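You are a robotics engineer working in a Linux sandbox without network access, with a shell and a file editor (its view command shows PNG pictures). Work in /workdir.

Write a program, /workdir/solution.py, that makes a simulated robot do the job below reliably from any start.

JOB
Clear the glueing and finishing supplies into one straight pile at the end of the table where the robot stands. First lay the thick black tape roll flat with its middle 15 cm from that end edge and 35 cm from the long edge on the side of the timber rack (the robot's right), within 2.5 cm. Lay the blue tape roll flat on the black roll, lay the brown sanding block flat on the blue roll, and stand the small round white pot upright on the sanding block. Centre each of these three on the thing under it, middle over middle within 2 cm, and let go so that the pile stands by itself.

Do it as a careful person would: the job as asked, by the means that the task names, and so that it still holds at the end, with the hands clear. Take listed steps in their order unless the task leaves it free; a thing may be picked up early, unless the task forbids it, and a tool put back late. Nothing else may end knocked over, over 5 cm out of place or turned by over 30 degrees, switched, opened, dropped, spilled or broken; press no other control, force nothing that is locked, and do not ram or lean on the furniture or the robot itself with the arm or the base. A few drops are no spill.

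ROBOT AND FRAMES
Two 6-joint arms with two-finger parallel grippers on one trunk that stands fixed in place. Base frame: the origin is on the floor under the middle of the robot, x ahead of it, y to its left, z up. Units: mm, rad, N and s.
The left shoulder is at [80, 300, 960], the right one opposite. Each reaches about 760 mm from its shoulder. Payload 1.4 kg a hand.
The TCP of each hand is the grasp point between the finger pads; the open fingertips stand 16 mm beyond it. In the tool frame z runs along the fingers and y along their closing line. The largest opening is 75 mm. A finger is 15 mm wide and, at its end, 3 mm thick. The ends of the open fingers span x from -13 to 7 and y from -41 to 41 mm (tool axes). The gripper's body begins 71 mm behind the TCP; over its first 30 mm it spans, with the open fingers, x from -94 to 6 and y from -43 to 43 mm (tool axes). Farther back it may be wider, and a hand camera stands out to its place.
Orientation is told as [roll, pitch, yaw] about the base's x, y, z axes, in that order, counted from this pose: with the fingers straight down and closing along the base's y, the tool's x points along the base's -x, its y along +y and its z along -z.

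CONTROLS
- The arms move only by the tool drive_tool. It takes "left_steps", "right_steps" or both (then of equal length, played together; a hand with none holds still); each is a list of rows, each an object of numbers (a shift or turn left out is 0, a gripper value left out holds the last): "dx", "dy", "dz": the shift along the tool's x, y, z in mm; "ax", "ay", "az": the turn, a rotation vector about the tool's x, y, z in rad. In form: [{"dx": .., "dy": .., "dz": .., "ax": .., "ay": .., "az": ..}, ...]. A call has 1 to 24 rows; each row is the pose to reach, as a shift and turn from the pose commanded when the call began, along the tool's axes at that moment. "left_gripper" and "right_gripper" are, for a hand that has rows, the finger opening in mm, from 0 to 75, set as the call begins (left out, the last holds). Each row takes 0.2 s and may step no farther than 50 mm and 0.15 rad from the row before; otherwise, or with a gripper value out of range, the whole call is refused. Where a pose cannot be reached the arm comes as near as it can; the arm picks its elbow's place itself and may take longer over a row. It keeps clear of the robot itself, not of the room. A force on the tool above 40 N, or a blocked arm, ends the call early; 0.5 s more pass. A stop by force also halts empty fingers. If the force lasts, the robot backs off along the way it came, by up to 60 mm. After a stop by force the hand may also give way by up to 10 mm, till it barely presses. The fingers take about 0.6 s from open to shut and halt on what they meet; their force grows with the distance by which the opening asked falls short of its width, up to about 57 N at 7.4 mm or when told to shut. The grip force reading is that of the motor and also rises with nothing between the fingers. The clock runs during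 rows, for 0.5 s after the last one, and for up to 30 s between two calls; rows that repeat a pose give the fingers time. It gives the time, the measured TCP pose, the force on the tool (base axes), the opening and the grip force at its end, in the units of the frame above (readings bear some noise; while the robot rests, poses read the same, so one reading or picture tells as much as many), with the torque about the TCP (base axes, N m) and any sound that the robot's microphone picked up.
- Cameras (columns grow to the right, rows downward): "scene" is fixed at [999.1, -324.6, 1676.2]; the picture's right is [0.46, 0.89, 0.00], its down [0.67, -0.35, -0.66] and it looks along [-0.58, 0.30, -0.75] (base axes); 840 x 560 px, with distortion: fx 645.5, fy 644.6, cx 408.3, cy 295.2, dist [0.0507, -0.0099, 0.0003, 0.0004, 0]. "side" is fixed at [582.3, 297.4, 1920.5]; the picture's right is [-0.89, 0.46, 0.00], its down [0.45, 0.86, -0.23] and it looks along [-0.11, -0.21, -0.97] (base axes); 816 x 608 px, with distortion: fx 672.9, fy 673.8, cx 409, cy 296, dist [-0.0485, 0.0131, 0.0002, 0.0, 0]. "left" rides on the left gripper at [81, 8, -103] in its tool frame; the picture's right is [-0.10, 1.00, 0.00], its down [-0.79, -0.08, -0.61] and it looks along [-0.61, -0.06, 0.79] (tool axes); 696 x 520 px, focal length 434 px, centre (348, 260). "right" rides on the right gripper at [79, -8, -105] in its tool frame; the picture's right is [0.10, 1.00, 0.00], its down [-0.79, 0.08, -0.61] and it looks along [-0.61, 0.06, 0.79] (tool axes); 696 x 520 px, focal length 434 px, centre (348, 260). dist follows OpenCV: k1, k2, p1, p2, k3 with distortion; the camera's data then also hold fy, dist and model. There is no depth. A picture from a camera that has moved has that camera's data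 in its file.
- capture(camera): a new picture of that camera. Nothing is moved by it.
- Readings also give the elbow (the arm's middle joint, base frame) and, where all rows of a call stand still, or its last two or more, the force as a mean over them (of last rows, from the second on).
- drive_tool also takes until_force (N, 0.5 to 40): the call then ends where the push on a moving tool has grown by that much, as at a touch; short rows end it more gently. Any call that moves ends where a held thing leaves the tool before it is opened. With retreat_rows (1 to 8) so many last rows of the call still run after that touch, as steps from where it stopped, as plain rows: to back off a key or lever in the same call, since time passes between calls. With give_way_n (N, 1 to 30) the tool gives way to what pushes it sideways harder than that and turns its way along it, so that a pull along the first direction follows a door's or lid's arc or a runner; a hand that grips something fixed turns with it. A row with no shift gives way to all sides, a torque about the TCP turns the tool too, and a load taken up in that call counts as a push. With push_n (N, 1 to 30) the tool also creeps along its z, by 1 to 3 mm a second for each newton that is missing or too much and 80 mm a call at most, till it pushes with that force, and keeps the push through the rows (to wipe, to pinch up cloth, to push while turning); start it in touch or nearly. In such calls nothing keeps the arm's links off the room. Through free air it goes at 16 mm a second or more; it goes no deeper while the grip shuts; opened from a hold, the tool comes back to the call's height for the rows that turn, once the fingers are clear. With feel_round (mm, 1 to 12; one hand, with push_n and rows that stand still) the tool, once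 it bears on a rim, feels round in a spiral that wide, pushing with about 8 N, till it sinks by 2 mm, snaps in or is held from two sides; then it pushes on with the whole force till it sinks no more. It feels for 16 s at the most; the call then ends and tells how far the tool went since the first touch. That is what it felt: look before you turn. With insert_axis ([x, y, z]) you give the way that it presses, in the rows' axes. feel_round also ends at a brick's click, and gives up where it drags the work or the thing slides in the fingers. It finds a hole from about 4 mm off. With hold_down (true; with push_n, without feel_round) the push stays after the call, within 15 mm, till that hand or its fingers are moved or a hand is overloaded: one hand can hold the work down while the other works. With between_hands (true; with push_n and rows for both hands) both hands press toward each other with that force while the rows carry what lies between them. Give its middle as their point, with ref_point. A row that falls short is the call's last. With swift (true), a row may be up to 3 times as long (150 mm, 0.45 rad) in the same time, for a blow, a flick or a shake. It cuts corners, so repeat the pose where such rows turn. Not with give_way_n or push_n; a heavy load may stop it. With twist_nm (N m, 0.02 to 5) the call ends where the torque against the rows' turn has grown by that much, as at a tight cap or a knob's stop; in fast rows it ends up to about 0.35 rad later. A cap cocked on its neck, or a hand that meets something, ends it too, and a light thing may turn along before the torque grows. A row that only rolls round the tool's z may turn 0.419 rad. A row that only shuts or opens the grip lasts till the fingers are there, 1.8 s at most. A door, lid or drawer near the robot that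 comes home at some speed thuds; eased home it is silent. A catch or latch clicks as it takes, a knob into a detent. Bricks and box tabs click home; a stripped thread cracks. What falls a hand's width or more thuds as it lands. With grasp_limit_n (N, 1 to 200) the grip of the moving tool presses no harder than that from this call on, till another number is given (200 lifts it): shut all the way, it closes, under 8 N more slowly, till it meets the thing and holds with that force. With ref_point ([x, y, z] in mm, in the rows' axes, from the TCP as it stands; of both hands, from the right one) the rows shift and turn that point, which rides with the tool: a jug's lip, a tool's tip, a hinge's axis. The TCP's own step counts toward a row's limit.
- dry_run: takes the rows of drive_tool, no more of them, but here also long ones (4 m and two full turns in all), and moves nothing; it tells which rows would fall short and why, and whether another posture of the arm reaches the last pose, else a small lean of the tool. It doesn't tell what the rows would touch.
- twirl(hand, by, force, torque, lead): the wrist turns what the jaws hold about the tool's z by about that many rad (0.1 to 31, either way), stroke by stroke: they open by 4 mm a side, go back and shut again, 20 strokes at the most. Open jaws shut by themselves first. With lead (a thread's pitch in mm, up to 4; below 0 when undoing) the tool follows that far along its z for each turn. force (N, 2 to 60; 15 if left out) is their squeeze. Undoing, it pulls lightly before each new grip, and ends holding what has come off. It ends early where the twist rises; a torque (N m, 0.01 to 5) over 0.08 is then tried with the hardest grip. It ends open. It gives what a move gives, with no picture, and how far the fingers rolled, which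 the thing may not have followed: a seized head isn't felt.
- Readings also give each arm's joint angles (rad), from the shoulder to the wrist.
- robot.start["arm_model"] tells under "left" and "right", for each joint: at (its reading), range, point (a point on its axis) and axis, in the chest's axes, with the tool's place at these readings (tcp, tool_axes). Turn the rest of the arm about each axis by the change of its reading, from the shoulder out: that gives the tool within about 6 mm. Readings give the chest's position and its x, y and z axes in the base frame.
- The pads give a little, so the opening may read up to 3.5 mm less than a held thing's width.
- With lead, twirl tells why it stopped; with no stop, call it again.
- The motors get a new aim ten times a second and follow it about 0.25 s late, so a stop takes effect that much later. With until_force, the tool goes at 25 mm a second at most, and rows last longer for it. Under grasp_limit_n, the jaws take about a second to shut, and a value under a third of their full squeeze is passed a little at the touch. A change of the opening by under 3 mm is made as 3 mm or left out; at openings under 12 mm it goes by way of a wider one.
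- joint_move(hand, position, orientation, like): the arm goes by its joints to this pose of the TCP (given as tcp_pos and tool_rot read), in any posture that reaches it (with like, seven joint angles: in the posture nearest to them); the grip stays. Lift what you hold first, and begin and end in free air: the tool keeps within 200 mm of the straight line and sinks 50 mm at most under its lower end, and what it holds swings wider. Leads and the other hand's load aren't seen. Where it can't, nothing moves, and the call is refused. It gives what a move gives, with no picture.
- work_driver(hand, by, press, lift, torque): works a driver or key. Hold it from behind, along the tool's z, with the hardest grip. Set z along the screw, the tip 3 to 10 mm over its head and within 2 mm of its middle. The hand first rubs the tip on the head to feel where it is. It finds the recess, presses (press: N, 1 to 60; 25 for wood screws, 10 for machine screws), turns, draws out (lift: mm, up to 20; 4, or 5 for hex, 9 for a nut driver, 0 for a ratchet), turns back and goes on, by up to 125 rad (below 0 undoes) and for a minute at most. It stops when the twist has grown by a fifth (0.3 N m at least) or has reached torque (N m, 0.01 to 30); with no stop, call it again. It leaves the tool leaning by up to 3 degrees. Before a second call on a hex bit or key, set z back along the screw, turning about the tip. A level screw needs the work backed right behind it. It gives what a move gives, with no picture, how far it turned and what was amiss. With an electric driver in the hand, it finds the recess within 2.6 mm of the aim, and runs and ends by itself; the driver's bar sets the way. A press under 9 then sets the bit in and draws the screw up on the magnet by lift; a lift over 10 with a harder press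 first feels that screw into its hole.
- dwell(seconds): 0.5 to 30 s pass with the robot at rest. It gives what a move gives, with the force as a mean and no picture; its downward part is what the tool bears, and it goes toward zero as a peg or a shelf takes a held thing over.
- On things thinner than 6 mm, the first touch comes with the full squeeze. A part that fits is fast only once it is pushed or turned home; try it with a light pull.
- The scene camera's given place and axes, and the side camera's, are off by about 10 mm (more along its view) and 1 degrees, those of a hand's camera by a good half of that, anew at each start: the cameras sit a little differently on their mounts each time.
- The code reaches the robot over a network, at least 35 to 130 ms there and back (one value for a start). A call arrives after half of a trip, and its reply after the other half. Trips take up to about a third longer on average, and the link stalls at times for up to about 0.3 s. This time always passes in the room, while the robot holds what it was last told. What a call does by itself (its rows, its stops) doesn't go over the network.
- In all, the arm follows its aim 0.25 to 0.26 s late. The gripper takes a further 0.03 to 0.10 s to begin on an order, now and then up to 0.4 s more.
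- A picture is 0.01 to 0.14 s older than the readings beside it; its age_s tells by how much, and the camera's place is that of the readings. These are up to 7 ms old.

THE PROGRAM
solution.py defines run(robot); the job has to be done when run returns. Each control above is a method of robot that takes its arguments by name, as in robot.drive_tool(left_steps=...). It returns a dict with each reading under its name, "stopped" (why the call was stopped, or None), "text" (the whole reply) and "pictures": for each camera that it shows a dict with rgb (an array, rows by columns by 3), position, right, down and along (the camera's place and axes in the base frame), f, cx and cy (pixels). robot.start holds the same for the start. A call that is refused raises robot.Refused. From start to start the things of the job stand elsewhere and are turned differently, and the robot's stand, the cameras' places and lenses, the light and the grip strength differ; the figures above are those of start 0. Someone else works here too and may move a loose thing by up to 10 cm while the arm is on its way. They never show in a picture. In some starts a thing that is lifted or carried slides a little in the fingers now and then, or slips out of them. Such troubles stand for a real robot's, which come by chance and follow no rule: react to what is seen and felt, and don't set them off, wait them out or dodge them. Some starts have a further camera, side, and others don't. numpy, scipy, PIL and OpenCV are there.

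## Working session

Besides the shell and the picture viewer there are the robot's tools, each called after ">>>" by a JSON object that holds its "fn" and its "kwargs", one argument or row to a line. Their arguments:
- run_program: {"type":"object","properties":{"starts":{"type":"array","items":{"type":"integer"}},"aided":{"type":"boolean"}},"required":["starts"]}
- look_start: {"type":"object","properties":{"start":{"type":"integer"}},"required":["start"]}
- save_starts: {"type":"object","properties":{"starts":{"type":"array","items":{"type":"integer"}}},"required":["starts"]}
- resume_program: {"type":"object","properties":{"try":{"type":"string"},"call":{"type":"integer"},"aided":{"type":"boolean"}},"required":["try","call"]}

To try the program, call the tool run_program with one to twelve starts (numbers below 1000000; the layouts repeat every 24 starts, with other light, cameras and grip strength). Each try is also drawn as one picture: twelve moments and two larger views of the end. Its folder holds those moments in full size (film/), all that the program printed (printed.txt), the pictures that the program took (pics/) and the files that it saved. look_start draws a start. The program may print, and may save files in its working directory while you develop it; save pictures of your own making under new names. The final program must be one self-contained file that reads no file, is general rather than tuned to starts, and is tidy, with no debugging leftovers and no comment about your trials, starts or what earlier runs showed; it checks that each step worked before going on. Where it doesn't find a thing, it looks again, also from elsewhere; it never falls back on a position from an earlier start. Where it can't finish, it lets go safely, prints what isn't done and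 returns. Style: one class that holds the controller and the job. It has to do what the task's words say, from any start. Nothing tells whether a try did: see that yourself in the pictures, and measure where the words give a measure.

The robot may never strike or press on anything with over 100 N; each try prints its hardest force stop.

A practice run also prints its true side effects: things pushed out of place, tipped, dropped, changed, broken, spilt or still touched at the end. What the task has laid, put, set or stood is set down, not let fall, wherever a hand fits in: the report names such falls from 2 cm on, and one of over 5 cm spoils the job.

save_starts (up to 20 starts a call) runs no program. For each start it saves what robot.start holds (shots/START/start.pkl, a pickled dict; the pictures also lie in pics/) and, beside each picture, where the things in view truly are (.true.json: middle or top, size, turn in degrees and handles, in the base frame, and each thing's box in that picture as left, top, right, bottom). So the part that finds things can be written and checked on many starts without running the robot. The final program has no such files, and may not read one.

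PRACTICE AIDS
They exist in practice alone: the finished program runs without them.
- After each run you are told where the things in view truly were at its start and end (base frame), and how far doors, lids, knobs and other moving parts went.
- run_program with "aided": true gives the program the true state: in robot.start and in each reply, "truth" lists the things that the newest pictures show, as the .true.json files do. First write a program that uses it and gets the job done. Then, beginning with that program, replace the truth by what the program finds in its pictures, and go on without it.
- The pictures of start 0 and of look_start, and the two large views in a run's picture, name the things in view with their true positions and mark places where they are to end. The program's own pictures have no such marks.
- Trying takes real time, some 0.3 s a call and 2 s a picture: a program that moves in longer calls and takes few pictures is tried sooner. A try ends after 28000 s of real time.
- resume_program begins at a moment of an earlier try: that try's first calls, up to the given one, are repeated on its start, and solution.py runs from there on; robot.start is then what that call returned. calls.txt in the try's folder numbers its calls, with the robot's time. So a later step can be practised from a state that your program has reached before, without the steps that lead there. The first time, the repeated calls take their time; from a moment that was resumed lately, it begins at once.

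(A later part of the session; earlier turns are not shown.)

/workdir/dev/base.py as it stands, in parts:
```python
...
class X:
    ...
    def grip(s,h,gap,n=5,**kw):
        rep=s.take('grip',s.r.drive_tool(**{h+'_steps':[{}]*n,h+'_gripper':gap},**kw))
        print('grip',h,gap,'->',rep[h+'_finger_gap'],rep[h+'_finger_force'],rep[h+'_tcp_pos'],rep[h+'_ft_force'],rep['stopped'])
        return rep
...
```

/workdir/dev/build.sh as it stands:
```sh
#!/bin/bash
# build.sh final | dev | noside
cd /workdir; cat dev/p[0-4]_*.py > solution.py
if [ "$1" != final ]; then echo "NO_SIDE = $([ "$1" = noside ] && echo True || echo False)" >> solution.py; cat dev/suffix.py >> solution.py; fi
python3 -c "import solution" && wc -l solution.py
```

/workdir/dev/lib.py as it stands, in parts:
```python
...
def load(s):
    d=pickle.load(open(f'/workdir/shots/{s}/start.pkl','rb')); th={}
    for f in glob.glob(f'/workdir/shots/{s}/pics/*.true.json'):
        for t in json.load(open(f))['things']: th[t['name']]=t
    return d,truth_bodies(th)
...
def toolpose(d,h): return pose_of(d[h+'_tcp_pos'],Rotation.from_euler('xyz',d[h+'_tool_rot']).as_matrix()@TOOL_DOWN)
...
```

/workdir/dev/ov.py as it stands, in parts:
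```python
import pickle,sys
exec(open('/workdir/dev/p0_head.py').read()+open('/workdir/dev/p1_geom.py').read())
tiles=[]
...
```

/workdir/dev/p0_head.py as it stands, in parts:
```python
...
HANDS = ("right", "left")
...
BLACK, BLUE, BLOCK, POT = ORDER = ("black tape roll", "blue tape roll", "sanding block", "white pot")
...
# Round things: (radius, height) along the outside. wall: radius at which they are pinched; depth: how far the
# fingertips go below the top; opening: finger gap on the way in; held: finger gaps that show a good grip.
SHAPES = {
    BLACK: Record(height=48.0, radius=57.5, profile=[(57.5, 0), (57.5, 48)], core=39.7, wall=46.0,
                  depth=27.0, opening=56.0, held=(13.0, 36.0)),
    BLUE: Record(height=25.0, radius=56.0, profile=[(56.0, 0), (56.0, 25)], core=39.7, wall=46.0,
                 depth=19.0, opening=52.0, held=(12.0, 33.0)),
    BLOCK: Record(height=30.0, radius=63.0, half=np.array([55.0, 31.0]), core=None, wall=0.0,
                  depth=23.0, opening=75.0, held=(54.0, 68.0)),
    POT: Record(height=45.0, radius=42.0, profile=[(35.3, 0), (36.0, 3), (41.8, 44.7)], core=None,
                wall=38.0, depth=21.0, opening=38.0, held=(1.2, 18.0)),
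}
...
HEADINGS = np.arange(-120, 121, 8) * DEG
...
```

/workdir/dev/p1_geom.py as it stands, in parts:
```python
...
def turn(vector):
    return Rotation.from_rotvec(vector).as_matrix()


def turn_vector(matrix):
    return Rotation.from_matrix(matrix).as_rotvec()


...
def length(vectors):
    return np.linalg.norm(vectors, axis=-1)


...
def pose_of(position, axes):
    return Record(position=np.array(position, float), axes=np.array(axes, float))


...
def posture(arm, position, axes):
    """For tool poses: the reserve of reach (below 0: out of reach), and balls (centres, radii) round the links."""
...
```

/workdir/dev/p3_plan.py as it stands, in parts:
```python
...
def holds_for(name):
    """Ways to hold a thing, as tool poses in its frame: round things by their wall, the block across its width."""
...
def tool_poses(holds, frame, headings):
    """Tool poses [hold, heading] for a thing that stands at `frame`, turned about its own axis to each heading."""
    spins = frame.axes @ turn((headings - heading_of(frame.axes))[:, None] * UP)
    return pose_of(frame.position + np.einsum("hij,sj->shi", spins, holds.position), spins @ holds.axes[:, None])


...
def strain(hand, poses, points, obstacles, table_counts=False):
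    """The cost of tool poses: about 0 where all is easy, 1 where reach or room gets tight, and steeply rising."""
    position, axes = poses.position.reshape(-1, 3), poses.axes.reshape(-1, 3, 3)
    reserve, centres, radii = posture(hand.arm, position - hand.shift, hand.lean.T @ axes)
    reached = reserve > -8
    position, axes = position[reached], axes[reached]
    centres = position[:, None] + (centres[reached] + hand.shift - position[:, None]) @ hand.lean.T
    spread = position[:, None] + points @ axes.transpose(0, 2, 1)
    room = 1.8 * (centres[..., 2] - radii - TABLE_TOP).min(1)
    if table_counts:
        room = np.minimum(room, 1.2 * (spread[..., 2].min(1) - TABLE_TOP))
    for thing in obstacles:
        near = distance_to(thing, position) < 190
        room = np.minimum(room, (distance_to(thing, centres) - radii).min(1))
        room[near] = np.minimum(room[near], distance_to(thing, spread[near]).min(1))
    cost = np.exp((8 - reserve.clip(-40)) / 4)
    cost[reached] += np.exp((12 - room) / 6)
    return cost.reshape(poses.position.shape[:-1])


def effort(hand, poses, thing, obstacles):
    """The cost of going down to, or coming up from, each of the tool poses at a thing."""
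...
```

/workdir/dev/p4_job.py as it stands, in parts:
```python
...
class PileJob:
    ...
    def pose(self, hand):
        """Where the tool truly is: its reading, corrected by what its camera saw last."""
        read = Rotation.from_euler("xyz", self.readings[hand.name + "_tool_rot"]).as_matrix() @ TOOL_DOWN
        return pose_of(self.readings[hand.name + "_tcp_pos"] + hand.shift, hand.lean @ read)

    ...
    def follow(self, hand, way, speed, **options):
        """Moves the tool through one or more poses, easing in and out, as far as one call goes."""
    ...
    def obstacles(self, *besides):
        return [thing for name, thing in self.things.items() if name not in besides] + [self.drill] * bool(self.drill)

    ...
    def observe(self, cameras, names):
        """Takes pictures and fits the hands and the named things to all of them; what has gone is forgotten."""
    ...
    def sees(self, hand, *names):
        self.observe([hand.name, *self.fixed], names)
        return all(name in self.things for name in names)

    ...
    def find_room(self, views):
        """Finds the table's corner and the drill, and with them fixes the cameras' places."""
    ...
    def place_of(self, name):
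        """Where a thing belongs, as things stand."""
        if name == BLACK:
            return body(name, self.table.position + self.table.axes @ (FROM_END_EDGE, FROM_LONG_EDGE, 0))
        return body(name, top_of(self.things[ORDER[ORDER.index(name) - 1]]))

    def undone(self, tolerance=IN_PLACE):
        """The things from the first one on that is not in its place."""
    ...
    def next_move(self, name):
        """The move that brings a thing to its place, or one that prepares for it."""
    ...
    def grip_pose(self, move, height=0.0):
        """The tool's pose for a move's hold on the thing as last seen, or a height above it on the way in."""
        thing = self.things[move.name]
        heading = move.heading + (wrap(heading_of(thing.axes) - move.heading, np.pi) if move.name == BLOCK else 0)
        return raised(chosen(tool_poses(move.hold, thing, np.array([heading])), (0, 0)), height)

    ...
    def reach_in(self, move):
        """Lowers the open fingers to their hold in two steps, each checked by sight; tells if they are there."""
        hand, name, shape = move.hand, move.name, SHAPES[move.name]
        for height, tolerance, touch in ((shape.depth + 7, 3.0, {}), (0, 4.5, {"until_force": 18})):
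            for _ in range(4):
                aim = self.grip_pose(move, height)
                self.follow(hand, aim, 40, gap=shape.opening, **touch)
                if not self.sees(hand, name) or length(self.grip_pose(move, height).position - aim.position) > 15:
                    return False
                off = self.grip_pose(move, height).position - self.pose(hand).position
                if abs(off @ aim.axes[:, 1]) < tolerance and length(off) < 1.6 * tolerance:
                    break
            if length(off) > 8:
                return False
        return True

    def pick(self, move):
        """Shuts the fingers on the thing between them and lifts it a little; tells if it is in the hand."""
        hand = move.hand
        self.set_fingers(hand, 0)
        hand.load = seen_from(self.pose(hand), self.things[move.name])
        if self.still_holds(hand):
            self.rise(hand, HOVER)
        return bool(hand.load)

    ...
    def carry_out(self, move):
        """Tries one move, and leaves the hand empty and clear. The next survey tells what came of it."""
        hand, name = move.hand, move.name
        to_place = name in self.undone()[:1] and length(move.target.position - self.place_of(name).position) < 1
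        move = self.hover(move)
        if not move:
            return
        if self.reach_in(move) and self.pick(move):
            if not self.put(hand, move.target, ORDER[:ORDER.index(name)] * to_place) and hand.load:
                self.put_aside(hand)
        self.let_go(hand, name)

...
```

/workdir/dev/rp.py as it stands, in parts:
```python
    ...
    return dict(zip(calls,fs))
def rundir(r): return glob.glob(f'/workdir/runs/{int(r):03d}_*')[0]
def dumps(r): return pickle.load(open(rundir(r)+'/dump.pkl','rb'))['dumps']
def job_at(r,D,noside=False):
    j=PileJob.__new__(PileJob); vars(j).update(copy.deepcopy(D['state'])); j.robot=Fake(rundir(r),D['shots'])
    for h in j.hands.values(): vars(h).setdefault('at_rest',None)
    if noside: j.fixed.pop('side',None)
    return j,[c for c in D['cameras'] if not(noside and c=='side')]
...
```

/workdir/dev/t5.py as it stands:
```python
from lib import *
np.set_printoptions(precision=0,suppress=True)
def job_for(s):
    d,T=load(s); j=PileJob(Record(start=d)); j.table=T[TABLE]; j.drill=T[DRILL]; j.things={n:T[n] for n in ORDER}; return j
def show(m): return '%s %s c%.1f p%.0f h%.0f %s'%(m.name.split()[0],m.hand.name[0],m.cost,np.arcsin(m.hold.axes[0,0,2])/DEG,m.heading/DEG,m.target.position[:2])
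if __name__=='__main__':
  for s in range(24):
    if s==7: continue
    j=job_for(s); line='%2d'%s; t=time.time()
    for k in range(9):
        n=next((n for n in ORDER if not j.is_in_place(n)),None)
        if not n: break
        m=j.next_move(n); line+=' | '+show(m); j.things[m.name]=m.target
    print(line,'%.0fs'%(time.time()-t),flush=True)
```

```bash
cd /workdir/dev && cat > t8.py <<'EOF'
from lib import *
np.set_printoptions(precision=1,suppress=True,linewidth=220)
def fk(m,q):
    P=np.array(m['point'],float);A=np.array(m['axis'],float); R=np.eye(3);t=np.zeros(3);pts=[];axs=[]
    for p,a,d in zip(P,A,np.array(q)-m['at']):
        pts.append(R@p+t);axs.append(R@a); r=turn(a*d); t=t+R@(p-r@p); R=R@r
    tcp=R@np.array(m['tcp'])+t; ax=R@np.array(m['tool_axes']).T
    J=np.array([np.r_[np.cross(a,tcp-p),a] for p,a in zip(pts,axs)]).T
    return tcp+[0,0,960],ax,np.delete(J,2,1)
def ik(m,q,pos,ax):
    q=np.array(q,float)
    for _ in range(20):
        p,a,J=fk(m,q); d=np.linalg.solve(J,np.r_[pos-p,turn_vector(ax@a.T)]); q+=np.insert(d,2,0)
    return q
if __name__=='__main__':
  run=sys.argv[1]; s=int(run.split('start')[1]); d,T=load(s); log=pickle.load(open(f'/workdir/runs/{run}/dump.pkl','rb'))['log']
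  cmd={h:toolpose(d,h) for h in HANDS}; last={h:np.array(d[h+'_joint angles']) for h in HANDS}
  for n,a,rep in log:
    h='left' if 'left_steps' in a else 'right'; r=a[h+'_steps'][-1]; c=cmd[h]; m=d['arm_model'][h]
    cmd[h]=c=pose_of(c.position+c.axes@[r['dx'],r['dy'],r['dz']],c.axes@turn([r['ax'],r['ay'],r['az']]))
    q=np.array(rep[h+'_joint angles']); t=toolpose(rep,h); p,ax,J=fk(m,q)
    qm=ik(m,q,t.position,t.axes); qc=ik(m,q,c.position,c.axes)
    tau=J.T@np.r_[np.array(rep[h+'_ft_force'])/1000,rep[h+'_ft_torque']]
    if h==(sys.argv[2] if len(sys.argv)>2 else 'right'): print(n,'cmd-meas',c.position-t.position,'e mrad',np.delete(qc-qm,2)*1000,'dq',np.delete(q-last[h],2)*1000,'tau',np.round(tau*10,1),'fkerr',np.round(length(p-t.position),1),(rep['stopped'] or '')[:10])
    last[h]=q
EOF
python3 t8.py 005_start2; python3 t8.py 004_start0 | head -40
```

```text
1 cmd-meas [1.4 0.7 3. ] e mrad [ -1.1  -2.4  -7.8  -3.   -8.  -10. ] dq [  96. -273. -543.  417.  -40.  -93.] tau [-1.   6.4  9.   3.2  0.8  0.2] fkerr 0.5 
7 cmd-meas [ 0.3 -1.  -8.7] e mrad [ -3.6   2.6  26.3 -21.   -8.   -3.8] dq [ -27.  952. -707. -724. -318. -251.] tau [  3.2 -10.5 -12.9  -9.5  -0.3  -0.2] fkerr 0.6 
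8 cmd-meas [ 1.5 -2.2  4.5] e mrad [-4.4 -1.2 -9.8  1.7 -3.6 -3.3] dq [ -8.   3.  91. -56.  -5.  -6.] tau [ 3.5  1.   5.6  5.4 -1.   0.9] fkerr 0.7 
12 cmd-meas [ 1.3 -0.4 -4.3] e mrad [ -2.    3.7  12.2 -17.9  -2.8   8.4] dq [  3.  19. -54. -11.   2.  18.] tau [ 6.2 21.4 40.4 34.3 -4.   2.8] fkerr 0.9 
16 cmd-meas [0.9 1.3 7.3] e mrad [  2.1 -10.9   0.8  -7.4   1.5   3.5] dq [ -2.   2.  61. -33. -11.   0.] tau [-3.5 -1.  -7.6 -7.7  2.  -0.9] fkerr 0.4 
20 cmd-meas [-1.2  0.6 -1. ] e mrad [ 1.8 -7.  15.6 -7.5  2.9  0.4] dq [  9.  -3. -54.  21.  16.  12.] tau [ -8.4 -10.1 -23.7 -20.9   3.6  -2.3] fkerr 0.3 
24 cmd-meas [-1.3  0.8 10.7] e mrad [  1.1 -23.7  10.6  -4.7  -2.3  -3.6] dq [  0.   0.  56. -19.   1.  -7.] tau [ -5.1  -8.5 -20.5 -17.7   2.9  -1. ] fkerr 0.9 
28 cmd-meas [-1.3  0.7 10.6] e mrad [  0.9 -23.8  11.1  -5.1  -2.5  -3.7] dq [0. 0. 0. 0. 0. 0.] tau [ -6.2   1.6 -12.5 -13.8   3.9  -1.4] fkerr 1.0 
29 cmd-meas [-0.8 -2.  11.3] e mrad [ -5.2  -5.7 -28.   22.7  -8.3  -5.5] dq [ -17. -105.  -49.  152.  -15.  -16.] tau [-2.4  4.5 -3.6 -6.6  1.9 -0.4] fkerr 0.9 
30 cmd-meas [-1.9 -1.1  1.8] e mrad [ -1.8   2.3 -11.7  15.7   2.5   0.9] dq [  64. -901.  645.  645.  363.  247.] tau [-1.7 -0.8 -0.6 -0.   0.8 -0.8] fkerr 0.5 
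35 cmd-meas [-1.3 -2.7 -4.8] e mrad [ -5.3  -5.2  24.6 -12.3  -4.6  -3. ] dq [ -57.  983. -663. -710. -342. -247.] tau [ 7.2 13.  26.7 23.4 -2.8  2.3] fkerr 0.3 
39 cmd-meas [-0.4 -0.3 -7.8] e mrad [ -2.4   5.4  17.  -14.   -5.9   7. ] dq [  0.  12.  51. -84. -18.  13.] tau [  3.1 -16.  -17.1 -10.5  -0.4  -0.7] fkerr 0.7 
43 cmd-meas [ 2.   1.1 -3.8] e mrad [ 1.2 11.  -3.9 -8.4  0.5  7.5] dq [ 3. 12.  2. -7.  2. 17.] tau [12.   6.9 19.7 17.9 -4.8  1.9] fkerr 0.8 
47 cmd-meas [-0.1  1.1 -5.2] e mrad [ 3.9 10.7 -6.2  6.8  8.1 -1.3] dq [  7.  12. -42.  21.   7.   2.] tau [ 7.1 12.4 21.9 17.9 -3.7  1.7] fkerr 0.3 
51 cmd-meas [ 2.3  0.8 -7.4] e mrad [  1.3  28.9 -31.   13.8   1.1  -3. ] dq [ 25.  70.  -6. -54.  30.  -2.] tau [-7.   1.7  9.3  9.7  0.6  1.1] fkerr 0.4 
55 cmd-meas [ 1.6  0.9 -6. ] e mrad [  1.8  19.8 -17.5   5.6   1.7  -4.9] dq [  0.  11. -13.   7.   0.   2.] tau [ 6.4  1.9 15.  16.  -4.   1.9] fkerr 1.3 
56 cmd-meas [ 1.1 -0.9 22.9] e mrad [ -3.7 -40.3   9.3 -13.1  -7.8   0.2] dq [ -4.   7. -58. 103.   3. -12.] tau [ -3.4  -3.7 -15.3 -16.8   2.8  -2. ] fkerr 0.7 
57 cmd-meas [ 4.9  1.6 30.7] e mrad [ -2.6 -42.6   2.2 -34.9 -15.2   8.5] dq [ -7. -63.  91. -49.  -3.  -2.] tau [ -5.5  -3.1 -26.6 -27.6   5.4  -2.7] fkerr 0.6 
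1 cmd-meas [2.8 2.1 4.6] e mrad [  4.7  -3.  -12.1  -7.4  -4.6  -4.2] dq [  82. -274. -538.  420.  -39.  -98.] tau [-1.2  2.4  4.2  2.4  1.1  0. ] fkerr 0.2 
7 cmd-meas [-0.1  0.4 -5. ] e mrad [ 2.7  3.6 11.  -7.8  7.3  3.4] dq [ 245.  862. -644. -569.  192.  255.] tau [  2.5 -19.7 -25.7 -18.4  -0.6   0.3] fkerr 0.3 
8 cmd-meas [ 0.6 -0.3 -0.4] e mrad [-1.  -1.8  6.4 -7.8  0.3  3.5] dq [  0.   0.  65. -26.  12.   7.] tau [ 1.2 -1.4 -4.  -3.6 -0.5 -0.4] fkerr 1.2 
12 cmd-meas [ 2.7 -0.5  1.9] e mrad [-3.3  1.  -3.6 -8.4 -2.1  4.8] dq [-11.  -5.  50. -70. -22.   0.] tau [  1.2 -10.   -6.7  -1.7   0.2   0.1] fkerr 0.9 
16 cmd-meas [ 3.6 -1.3 -3.6] e mrad [ -5.8   7.    5.7 -20.9  -6.5  -0.4] dq [ -7.  94. -52. -48.  -4.   3.] tau [ 0.9  5.6 17.9 17.1  0.4 -0.9] fkerr 0.5 
20 cmd-meas [ 1.2 -1.6 -5.1] e mrad [ -3.8   6.3   7.3 -10.8  -1.8   0.5] dq [ -2.   0.   2. -13.  -3.  -1.] tau [ -0.6 -10.1  -6.8  -1.5   0.8  -0.1] fkerr 0.9 
21 cmd-meas [-0.9 -0.9 14.1] e mrad [ -1.4 -28.    3.7   2.6  -0.5   3.8] dq [  0. -21.  19.  26.   0.   0.] tau [  5.   -6.6 -22.2 -21.4  -1.2   1.1] fkerr 0.5 
25 cmd-meas [ 5.8  6.3 24. ] e mrad [  3.3 -33.   -5.  -35.2  -7.3   0.7] dq [ 149. -208.  307.  -95.  -75.  -93.] tau [  2.    1.9 -21.5 -20.9  -0.2   0.3] fkerr 0.3 
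29 cmd-meas [ 6.   8.  28.8] e mrad [  5.  -39.2  -3.  -45.9  -7.9   7.5] dq [  5. -10.   9. -49. -11.  -2.] tau [-2.6 12.5 -0.5 -5.5  1.6 -0.7] fkerr 0.4 
33 cmd-meas [ 9.3  7.9 16.1] e mrad [  1.9  -9.5  -6.9 -54.5  -7.   13.7] dq [  5.   1.  -2. -32.   2.   6.] tau [ 2.6 24.2 33.4 20.9  0.3 -1.3] fkerr 0.5 
37 cmd-meas [ 8.9  5.4 11.5] e mrad [ -1.4  -4.2  -5.9 -46.2  -6.9  10.6] dq [  2.  49.  -3. -42.   2.  14.] tau [ 0.8  6.4 13.6 10.7  0.5 -1.3] fkerr 0.5 
41 cmd-meas [3.1 2.4 6.6] e mrad [ -1.2  -4.1  -5.8 -13.1  -5.7  11.7] dq [  0.  -1.   0. -33.   0.  -2.] tau [-4.1  0.7  0.   0.4  1.4 -1. ] fkerr 0.6 
42 cmd-meas [-2.4 -0.6  6.5] e mrad [  0.4 -13.7  -2.9  13.3  -0.4   7.3] dq [ -2. -86.   8.  58.  -4.   5.] tau [  1.2  -0.6 -17.  -15.7  -0.1  -0.2] fkerr 0.8 
43 cmd-meas [-0.3 -0.1  5.1] e mrad [ -1.8   0.8 -20.9  12.8  -3.   -3.1] dq [-399. -735.  267.  853. -132. -147.] tau [ 3.2  5.5  6.1  0.9 -1.7  1.1] fkerr 0.5 
89 cmd-meas [1.  0.5 1.2] e mrad [  2.7   9.6 -14.2   8.6   1.   -3. ] dq [ 31.  37. -36.  37.  66.  -3.] tau [-4.3  6.2 12.7  6.2  2.1 -0.6] fkerr 0.4 
143 cmd-meas [-0.9 -1.  -5.3] e mrad [ -0.7   3.9  15.3 -13.8   7.5  11.1] dq [ -131.   -75.   686. -1042.   132.   134.] tau [ 1.8 -3.5  0.4  2.7 -0.7 -0.8] fkerr 0.5 
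147 cmd-meas [-1.1  0.4 -4.5] e mrad [ 1.9  4.7  9.8 -6.5  4.5  9.6] dq [ -30.   26.   62. -108.  -17.   20.] tau [  2.7  -9.6 -12.9  -5.2  -0.8   0.2] fkerr 0.1 
151 cmd-meas [-0.1  0.3 -4.4] e mrad [-1.1 11.3  2.  -3.2 -3.3  4.5] dq [   2.   98.   34. -131.    0.    0.] tau [-1.5 -9.2 -7.4 -1.8  0.8 -0.2] fkerr 0.7 
155 cmd-meas [-2.7 -0.7 -6.1] e mrad [0.4 9.8 3.5 8.  6.4 2.3] dq [  0.   0.   0. -12.  -5.   3.] tau [ 0.  -7.  -3.3  0.8 -0.4  0.3] fkerr 0.6 
156 cmd-meas [ 1.5 -0.1  7.5] e mrad [  1.7 -13.3  -9.1   4.9   4.2   1.2] dq [  4. -49. -13. 103.   2.   3.] tau [-2.6  6.2 -2.  -4.1  0.7 -0.3] fkerr 0.7 
160 cmd-meas [ 2.1  2.6 -0.1] e mrad [ 4.2  8.2 -6.7 -4.7  0.8  1.8] dq [ 356.  256. -452.  165.   34.   37.] tau [-2.6 10.  27.7 17.3  1.2  0. ] fkerr 0.4 
164 cmd-meas [ 2.2  3.1 -1.9] e mrad [  2.3  13.  -11.5  -3.3  -3.2  -2.4] dq [ 169.  435. -822.  376. -101.  -28.] tau [ 0.4 11.5 17.6 13.1  0.3  0. ] fkerr 0.4 
168 cmd-meas [ 1.7  1.5 -1.7] e mrad [ -1.5  12.  -13.3   3.5  -8.8  -2.3] dq [  0.  14. -21.  10.  -5.   2.] tau [-4.3 11.6 24.2 20.3  1.5 -0.9] fkerr 0.3 
172 cmd-meas [ 3.1  1.7 -1.9] e mrad [ -1.6  13.7 -12.6  -3.3  -4.4   7.7] dq [ 0. 30. -7.  0.  5.  5.] tau [-3.9  1.2  2.5  2.4  1.1 -0.7] fkerr 0.3 
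176 cmd-meas [ 0.3 -0.5 -5.9] e mrad [-2.1  4.3 11.3 -6.3 -1.9  5.7] dq [ -4.   1.  44. -78.  -3.  21.] tau [ 6.4 14.9 20.3 14.1 -2.   0.1] fkerr 0.4 stopped in
180 cmd-meas [ 0.5 -0.1 -6. ] e mrad [-1.5  6.1  8.9 -5.7 -1.5  6. ] dq [ 0. -1.  0.  1.  0.  0.] tau [ 2.2 -2.5 -0.9 -0.2 -0.7  0.4] fkerr 0.5 
181 cmd-meas [-0.6 -0.5  4.6] e mrad [ -0.7 -18.6  21.1 -19.9   0.7   7.9] dq [  2. -37. -82. 145.   0.   0.] tau [-5.3  4.8  0.9 -1.8  1.5 -0.5] fkerr 0.5 
182 cmd-meas [-1.2 -0.2 -7.6] e mrad [ -5.6 -11.8  40.7 -23.   -9.3  -3.2] dq [-424. -747.  607.  522. -129. -202.] tau [ -0.4  -5.  -13.   -8.5   0.    0.2] fkerr 0.3 
```

```bash
cd /workdir/dev && python3 - <<'EOF'
import re
s=open('rp.py').read()
s=s.replace("def rundir(r): return glob.glob(f'/workdir/runs/{int(r):03d}_*')[0]","def rundir(r):\n    r,_,s=str(r).partition(':'); return glob.glob(f'/workdir/runs/{int(r):03d}_start'+(s or '*'))[0]")
open('rp.py','w').write(s)
s=open('t5.py').read()
s=s.replace("n=next((n for n in ORDER if not j.is_in_place(n)),None)","n=(j.undone() or [None])[0]")
open('t5.py','w').write(s)
EOF
cat > t9.py <<'EOF'
from rp import *
from t5 import job_for,show
D=dumps('5:23')[0]; j,c=job_at('5:23',D); v=j.observe(c,D['names']); j.find_room(v)
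k=job_for(23)
for J in (j,k):
    th=J.things[BLACK]; tg=J.place_of(BLACK); holds=holds_for(BLACK); h=J.hands['left']
    print(th.position,tg.position,h.shift)
    for obs in [J.obstacles()]+[J.obstacles(n) for n in (BLUE,BLOCK,POT)]+[J.obstacles()[:-1],[]]:
        a=effort(h,tool_poses(holds,th,HEADINGS),th,obs).min(1); b=effort(h,tool_poses(holds,tg,HEADINGS),tg,obs).min(1)
        print(a.min().round(1),b.min().round(1),(a+b).min().round(1))
    print(show(J.next_move(BLACK)))
EOF
python3 t9.py; timeout 550 python3 t5.py
```

```text
[560.   3. 900.] [598.  89. 900.] [-4. -3.  4.]
54.5 26.8 81.3
54.5 26.8 81.3
54.5 26.8 81.3
54.5 26.8 81.3
54.5 26.8 81.3
54.5 26.8 81.3
black r c25.8 p56 h88 [598.  89.]
[562.   4. 900.] [600.  90. 900.] [0. 0. 0.]
0.1 0.1 0.1
0.1 0.1 0.1
0.1 0.1 0.1
0.1 0.1 0.1
0.1 0.1 0.1
0.1 0.1 0.1
black l c0.2 p39 h-40 [600.  90.]
 0 | black r c0.2 p42 h32 [550. -10.] | blue l c0.6 p46 h8 [550. -10.] | sanding l c0.3 p44 h0 [550. -10.] | white r c0.3 p46 h8 [550. -10.] 0s
 1 | black r c0.3 p49 h32 [550. -10.] | blue l c0.2 p44 h-16 [550. -10.] | sanding l c3.1 p52 h0 [550. -10.] | white r c0.3 p46 h16 [550. -10.] 5s
 2 | black r c0.5 p52 h32 [550. -10.] | blue l c0.2 p42 h0 [550. -10.] | sanding l c0.4 p46 h0 [550. -10.] | white r c0.3 p46 h16 [550. -10.] 1s
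 3 | black r c0.2 p39 h16 [550. -10.] | blue l c0.2 p42 h-16 [550. -10.] | sanding l c0.3 p44 h0 [550. -10.] | white r c0.3 p46 h8 [550. -10.] 1s
 4 | black r c0.3 p46 h40 [550. -10.] | blue l c0.3 p39 h8 [550. -10.] | sanding l c0.7 p44 h0 [550. -10.] | white r c0.3 p49 h8 [550. -10.] 1s
 5 | black r c0.5 p52 h0 [550. -10.] | blue l c0.5 p42 h-32 [550. -10.] | sanding l c0.3 p44 h0 [550. -10.] | white r c0.3 p46 h24 [550. -10.] 1s
 6 | black r c0.2 p42 h8 [550.  40.] | blue l c0.2 p42 h-16 [550.  40.] | sanding l c1.9 p49 h0 [550.  40.] | white l c0.3 p46 h-48 [550.  40.] 1s
 8 | black r c0.3 p46 h24 [550. -60.] | sanding l c1.7 p36 h0 [470.  75.] | blue l c0.4 p46 h-32 [550. -60.] | sanding l c0.5 p49 h-29 [550. -60.] | white r c0.2 p44 h8 [550. -60.] 7s
 9 | black r c0.5 p52 h24 [600. -10.] | blue l c0.6 p49 h-16 [600. -10.] | sanding l c0.9 p49 h0 [600. -10.] | white r c0.6 p54 h8 [600. -10.] 0s
10 | black r c0.2 p39 h-8 [550. -60.] | sanding l c1.7 p36 h0 [470.  75.] | blue l c0.3 p46 h-16 [550. -60.] | sanding l c0.4 p49 h-29 [550. -60.] | white r c0.2 p44 h8 [550. -60.] 7s
11 | black r c0.2 p42 h24 [550. -10.] | blue l c0.6 p42 h-32 [550. -10.] | sanding l c0.3 p44 h0 [550. -10.] | white r c0.3 p49 h0 [550. -10.] 0s
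12 | black r c0.2 p42 h0 [550. -60.] | blue l c1.0 p44 h-32 [550. -60.] | sanding r c0.5 p42 h0 [550. -60.] | white r c0.2 p44 h0 [550. -60.] 1s
13 | black r c0.3 p46 h0 [600. -10.] | blue l c0.7 p49 h0 [600. -10.] | sanding l c0.8 p49 h0 [600. -10.] | white r c0.6 p54 h8 [600. -10.] 0s
14 | black r c0.2 p39 h-8 [550. -60.] | blue l c0.3 p46 h-16 [550. -60.] | sanding r c0.5 p44 h0 [550. -60.] | white r c0.2 p44 h8 [550. -60.] 1s
15 | black r c0.3 p39 h-8 [ 550. -110.] | blue l c1.6 p49 h8 [ 550. -110.] | sanding r c0.7 p46 h0 [ 550. -110.] | white r c0.2 p42 h-8 [ 550. -110.] 1s
16 | black r c0.3 p44 h16 [550. -60.] | sanding l c2.2 p46 h0 [470.  75.] | blue l c0.3 p46 h-24 [550. -60.] | sanding l c0.4 p49 h-29 [550. -60.] | white r c0.2 p44 h0 [550. -60.] 6s
17 | black r c0.2 p39 h-8 [ 550. -110.] | sanding l c2.2 p36 h0 [470.  25.] | blue l c0.8 p49 h-16 [ 550. -110.] | sanding l c1.0 p49 h-34 [ 550. -110.] | white r c0.2 p42 h0 [ 550. -110.] 10s
18 | black r c0.1 p36 h16 [550. -10.] | blue l c1.6 p39 h-40 [550. -10.] | sanding l c0.3 p44 h0 [550. -10.] | white r c0.3 p46 h8 [550. -10.] 0s
19 | black r c0.2 p39 h24 [550. -10.] | blue l c0.5 p44 h0 [550. -10.] | sanding l c1.1 p49 h0 [550. -10.] | white r c0.3 p49 h0 [550. -10.] 0s
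20 | black r c0.2 p39 h24 [550. -60.] | blue l c0.5 p46 h0 [550. -60.] | sanding l c0.6 p49 h0 [550. -60.] | white r c0.2 p44 h8 [550. -60.] 1s
21 | black r c0.1 p36 h24 [ 550. -110.] | sanding l c3.3 p46 h0 [470.  25.] | blue l c0.8 p49 h-32 [ 550. -110.] | sanding l c1.0 p49 h-34 [ 550. -110.] | white r c0.2 p42 h-8 [ 550. -110.] 7s
22 | black r c0.2 p46 h24 [550. -60.] | sanding l c1.7 p36 h0 [470.  75.] | blue l c0.4 p46 h-16 [550. -60.] | sanding l c0.4 p49 h-29 [550. -60.] | white r c0.2 p44 h8 [550. -60.] 8s
23 | black l c0.2 p39 h-40 [600.  90.] | blue l c0.7 p49 h-32 [600.  90.] | sanding l c0.2 p44 h0 [600.  90.] | white r c1.6 p36 h8 [ 520. -135.] | white l c0.3 p49 h-48 [600.  90.] 8s
```

```bash
cd /workdir/dev && cat > t9.py <<'EOF'
from rp import *
from t5 import job_for,show
D=dumps('5:23')[0]; j,c=job_at('5:23',D); v=j.observe(c,D['names']); j.find_room(v)
k=job_for(23)
for J in (j,k):
    h=J.hands['left']; print(vars(h.arm))
    th=J.things[BLACK]; holds=holds_for(BLACK); p=tool_poses(holds,th,HEADINGS)
    r,c,rad=posture(h.arm,p.position.reshape(-1,3)-h.shift,h.lean.T@p.axes.reshape(-1,3,3)); print(r.max(), h.lean)
d,_=load(23); print(d['arm_model']['left']); print(d['chest position'],d['left_tcp_pos'])
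EOF
python3 t9.py; grep -n "chest\|left_" ../runs/005_start23/*.txt | head
```

```text
{'base': array([ 60., 300., 960.]), 'offset': np.float64(20.00052), 'camera': array([  86.,    0., -114.]), 'links': array([264., 252.,  74.]), 'wrist': array([ -44.,    0., -166.]), 'ranges': [array([-3.,  0.]), array([-0.,  3.]), array([-1.,  2.]), array([-2.,  2.]), array([-2.,  2.])]}
101.13179884053278 [[ 1. -0. -0.]
 [ 0.  1.  0.]
 [ 0. -0.  1.]]
{'base': array([ 60., 300., 960.]), 'offset': np.float64(20.00052), 'camera': array([  86.,    0., -114.]), 'links': array([264., 252.,  74.]), 'wrist': array([ -44.,    0., -166.]), 'ranges': [array([-3.,  0.]), array([-0.,  3.]), array([-1.,  2.]), array([-2.,  2.]), array([-2.,  2.])]}
110.22745220896911 [[1. 0. 0.]
 [0. 1. 0.]
 [0. 0. 1.]]
{'at': [0.00524, 0.13561, 0.0, 2.06193, 0.9444, 1.56469, -0.00559], 'range': [[-2.58309, 3.01942], [-1.53589, 2.05949], [0.0, 0.0], [0.03491, 3.05433], [-1.53589, 1.53589], [0.03491, 3.10669], [-2.05949, 2.05949]], 'point': [[60.0, 300.0, -40.9], [80.0, 299.9, 0.0], [80.0, 299.9, 0.0], [115.7, 299.7, 261.6], [349.3, 298.5, 166.5], [388.8, 298.3, 92.4], [349.3, 298.3, 57.2]], 'axis': [[0.0, 0.0, -1.0], [0.0052, 1.0, 0.0], [0.0, 0.0, 0.0], [0.0052, 1.0, 0.0], [0.0052, 1.0, 0.0], [1.0, -0.0052, -0.0004], [0.0004, 0.0061, 1.0]], 'slides': [False, False, False, False, False, False, False], 'tcp': [305.2, 297.9, -73.8], 'tool_axes': [[-0.9999, 0.0107, 0.0004], [0.0107, 0.9999, -0.0061], [-0.0004, -0.0061, -1.0]]}
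[0.0, -0.1, 960.0] [305.2, 297.7, 886.2]
../runs/005_start23/printed.txt:2:  #2 left n=12 d=207 {'left_gripper': 75.0} -> [ 326.8  273.7 1084.3] F[-0.2  0.6 -1.6] gap 75.0 0N t=6  
```

```bash
cd /workdir/dev && python3 - <<'EOF'
s=open('p3_plan.py').read()
old=s[s.index("    reserve, centres, radii = posture(hand.arm, position - hand.shift"):s.index("    spread = position[:, None]")]
new='''    reserve = posture(hand.arm, position - hand.shift, hand.lean.T @ axes)[0]
    reached = reserve > -8
    position, axes = position[reached], axes[reached]
    _, centres, radii = posture(hand.arm, position, axes)
'''
s=s.replace(old,new); open('p3_plan.py','w').write(s)
s=open('p4_job.py').read()
s=s.replace('''        to_place = name in self.undone()[:1] and length(move.target.position - self.place_of(name).position) < 1
''','''        to_place = name in self.undone()[:1] and length(move.target.position - self.place_of(name).position) < 1
        below = ORDER[:ORDER.index(name)] if to_place else ()
''').replace("ORDER[:ORDER.index(name)] * to_place)","below)")
old=s[s.index("        for height, tolerance, touch in ((shape.depth + 7"):s.index("    def pick(self")]
new='''        for height, tolerance, touch in ((shape.depth + 10, 14, {}), (0, 6, {"until_force": 18})):
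            for attempt in range(4):
                aim = self.grip_pose(move, height)
                self.follow(hand, aim, 40, gap=shape.opening, **touch)
                if not self.sees(hand, name) or length(self.grip_pose(move, height).position - aim.position) > 15:
                    return False
                off = self.grip_pose(move, height).position - self.pose(hand).position
                if abs(off @ aim.axes[:, 1]) < shape.play + attempt / 2 and length(off) < tolerance + 2 * attempt:
                    break
            else:
                return False
        return True

'''
s=s.replace(old,new); open('p4_job.py','w').write(s)
s=open('p0_head.py').read()
s=s.replace("opening=56.0, held","opening=56.0, play=6.0, held").replace("opening=52.0, held","opening=52.0, play=6.0, held").replace("opening=75.0, held","opening=75.0, play=3.0, held").replace("opening=38.0, held","opening=38.0, play=4.0, held")
s=s.replace("opening: finger gap on the way in; held: finger gaps that show a good grip.","opening: finger gap on the way in; play: how far the open fingers may be off to\n# one side; held: finger gaps that show a good grip.")
open('p0_head.py','w').write(s)
EOF
./build.sh dev
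```

```text
1268 solution.py
```

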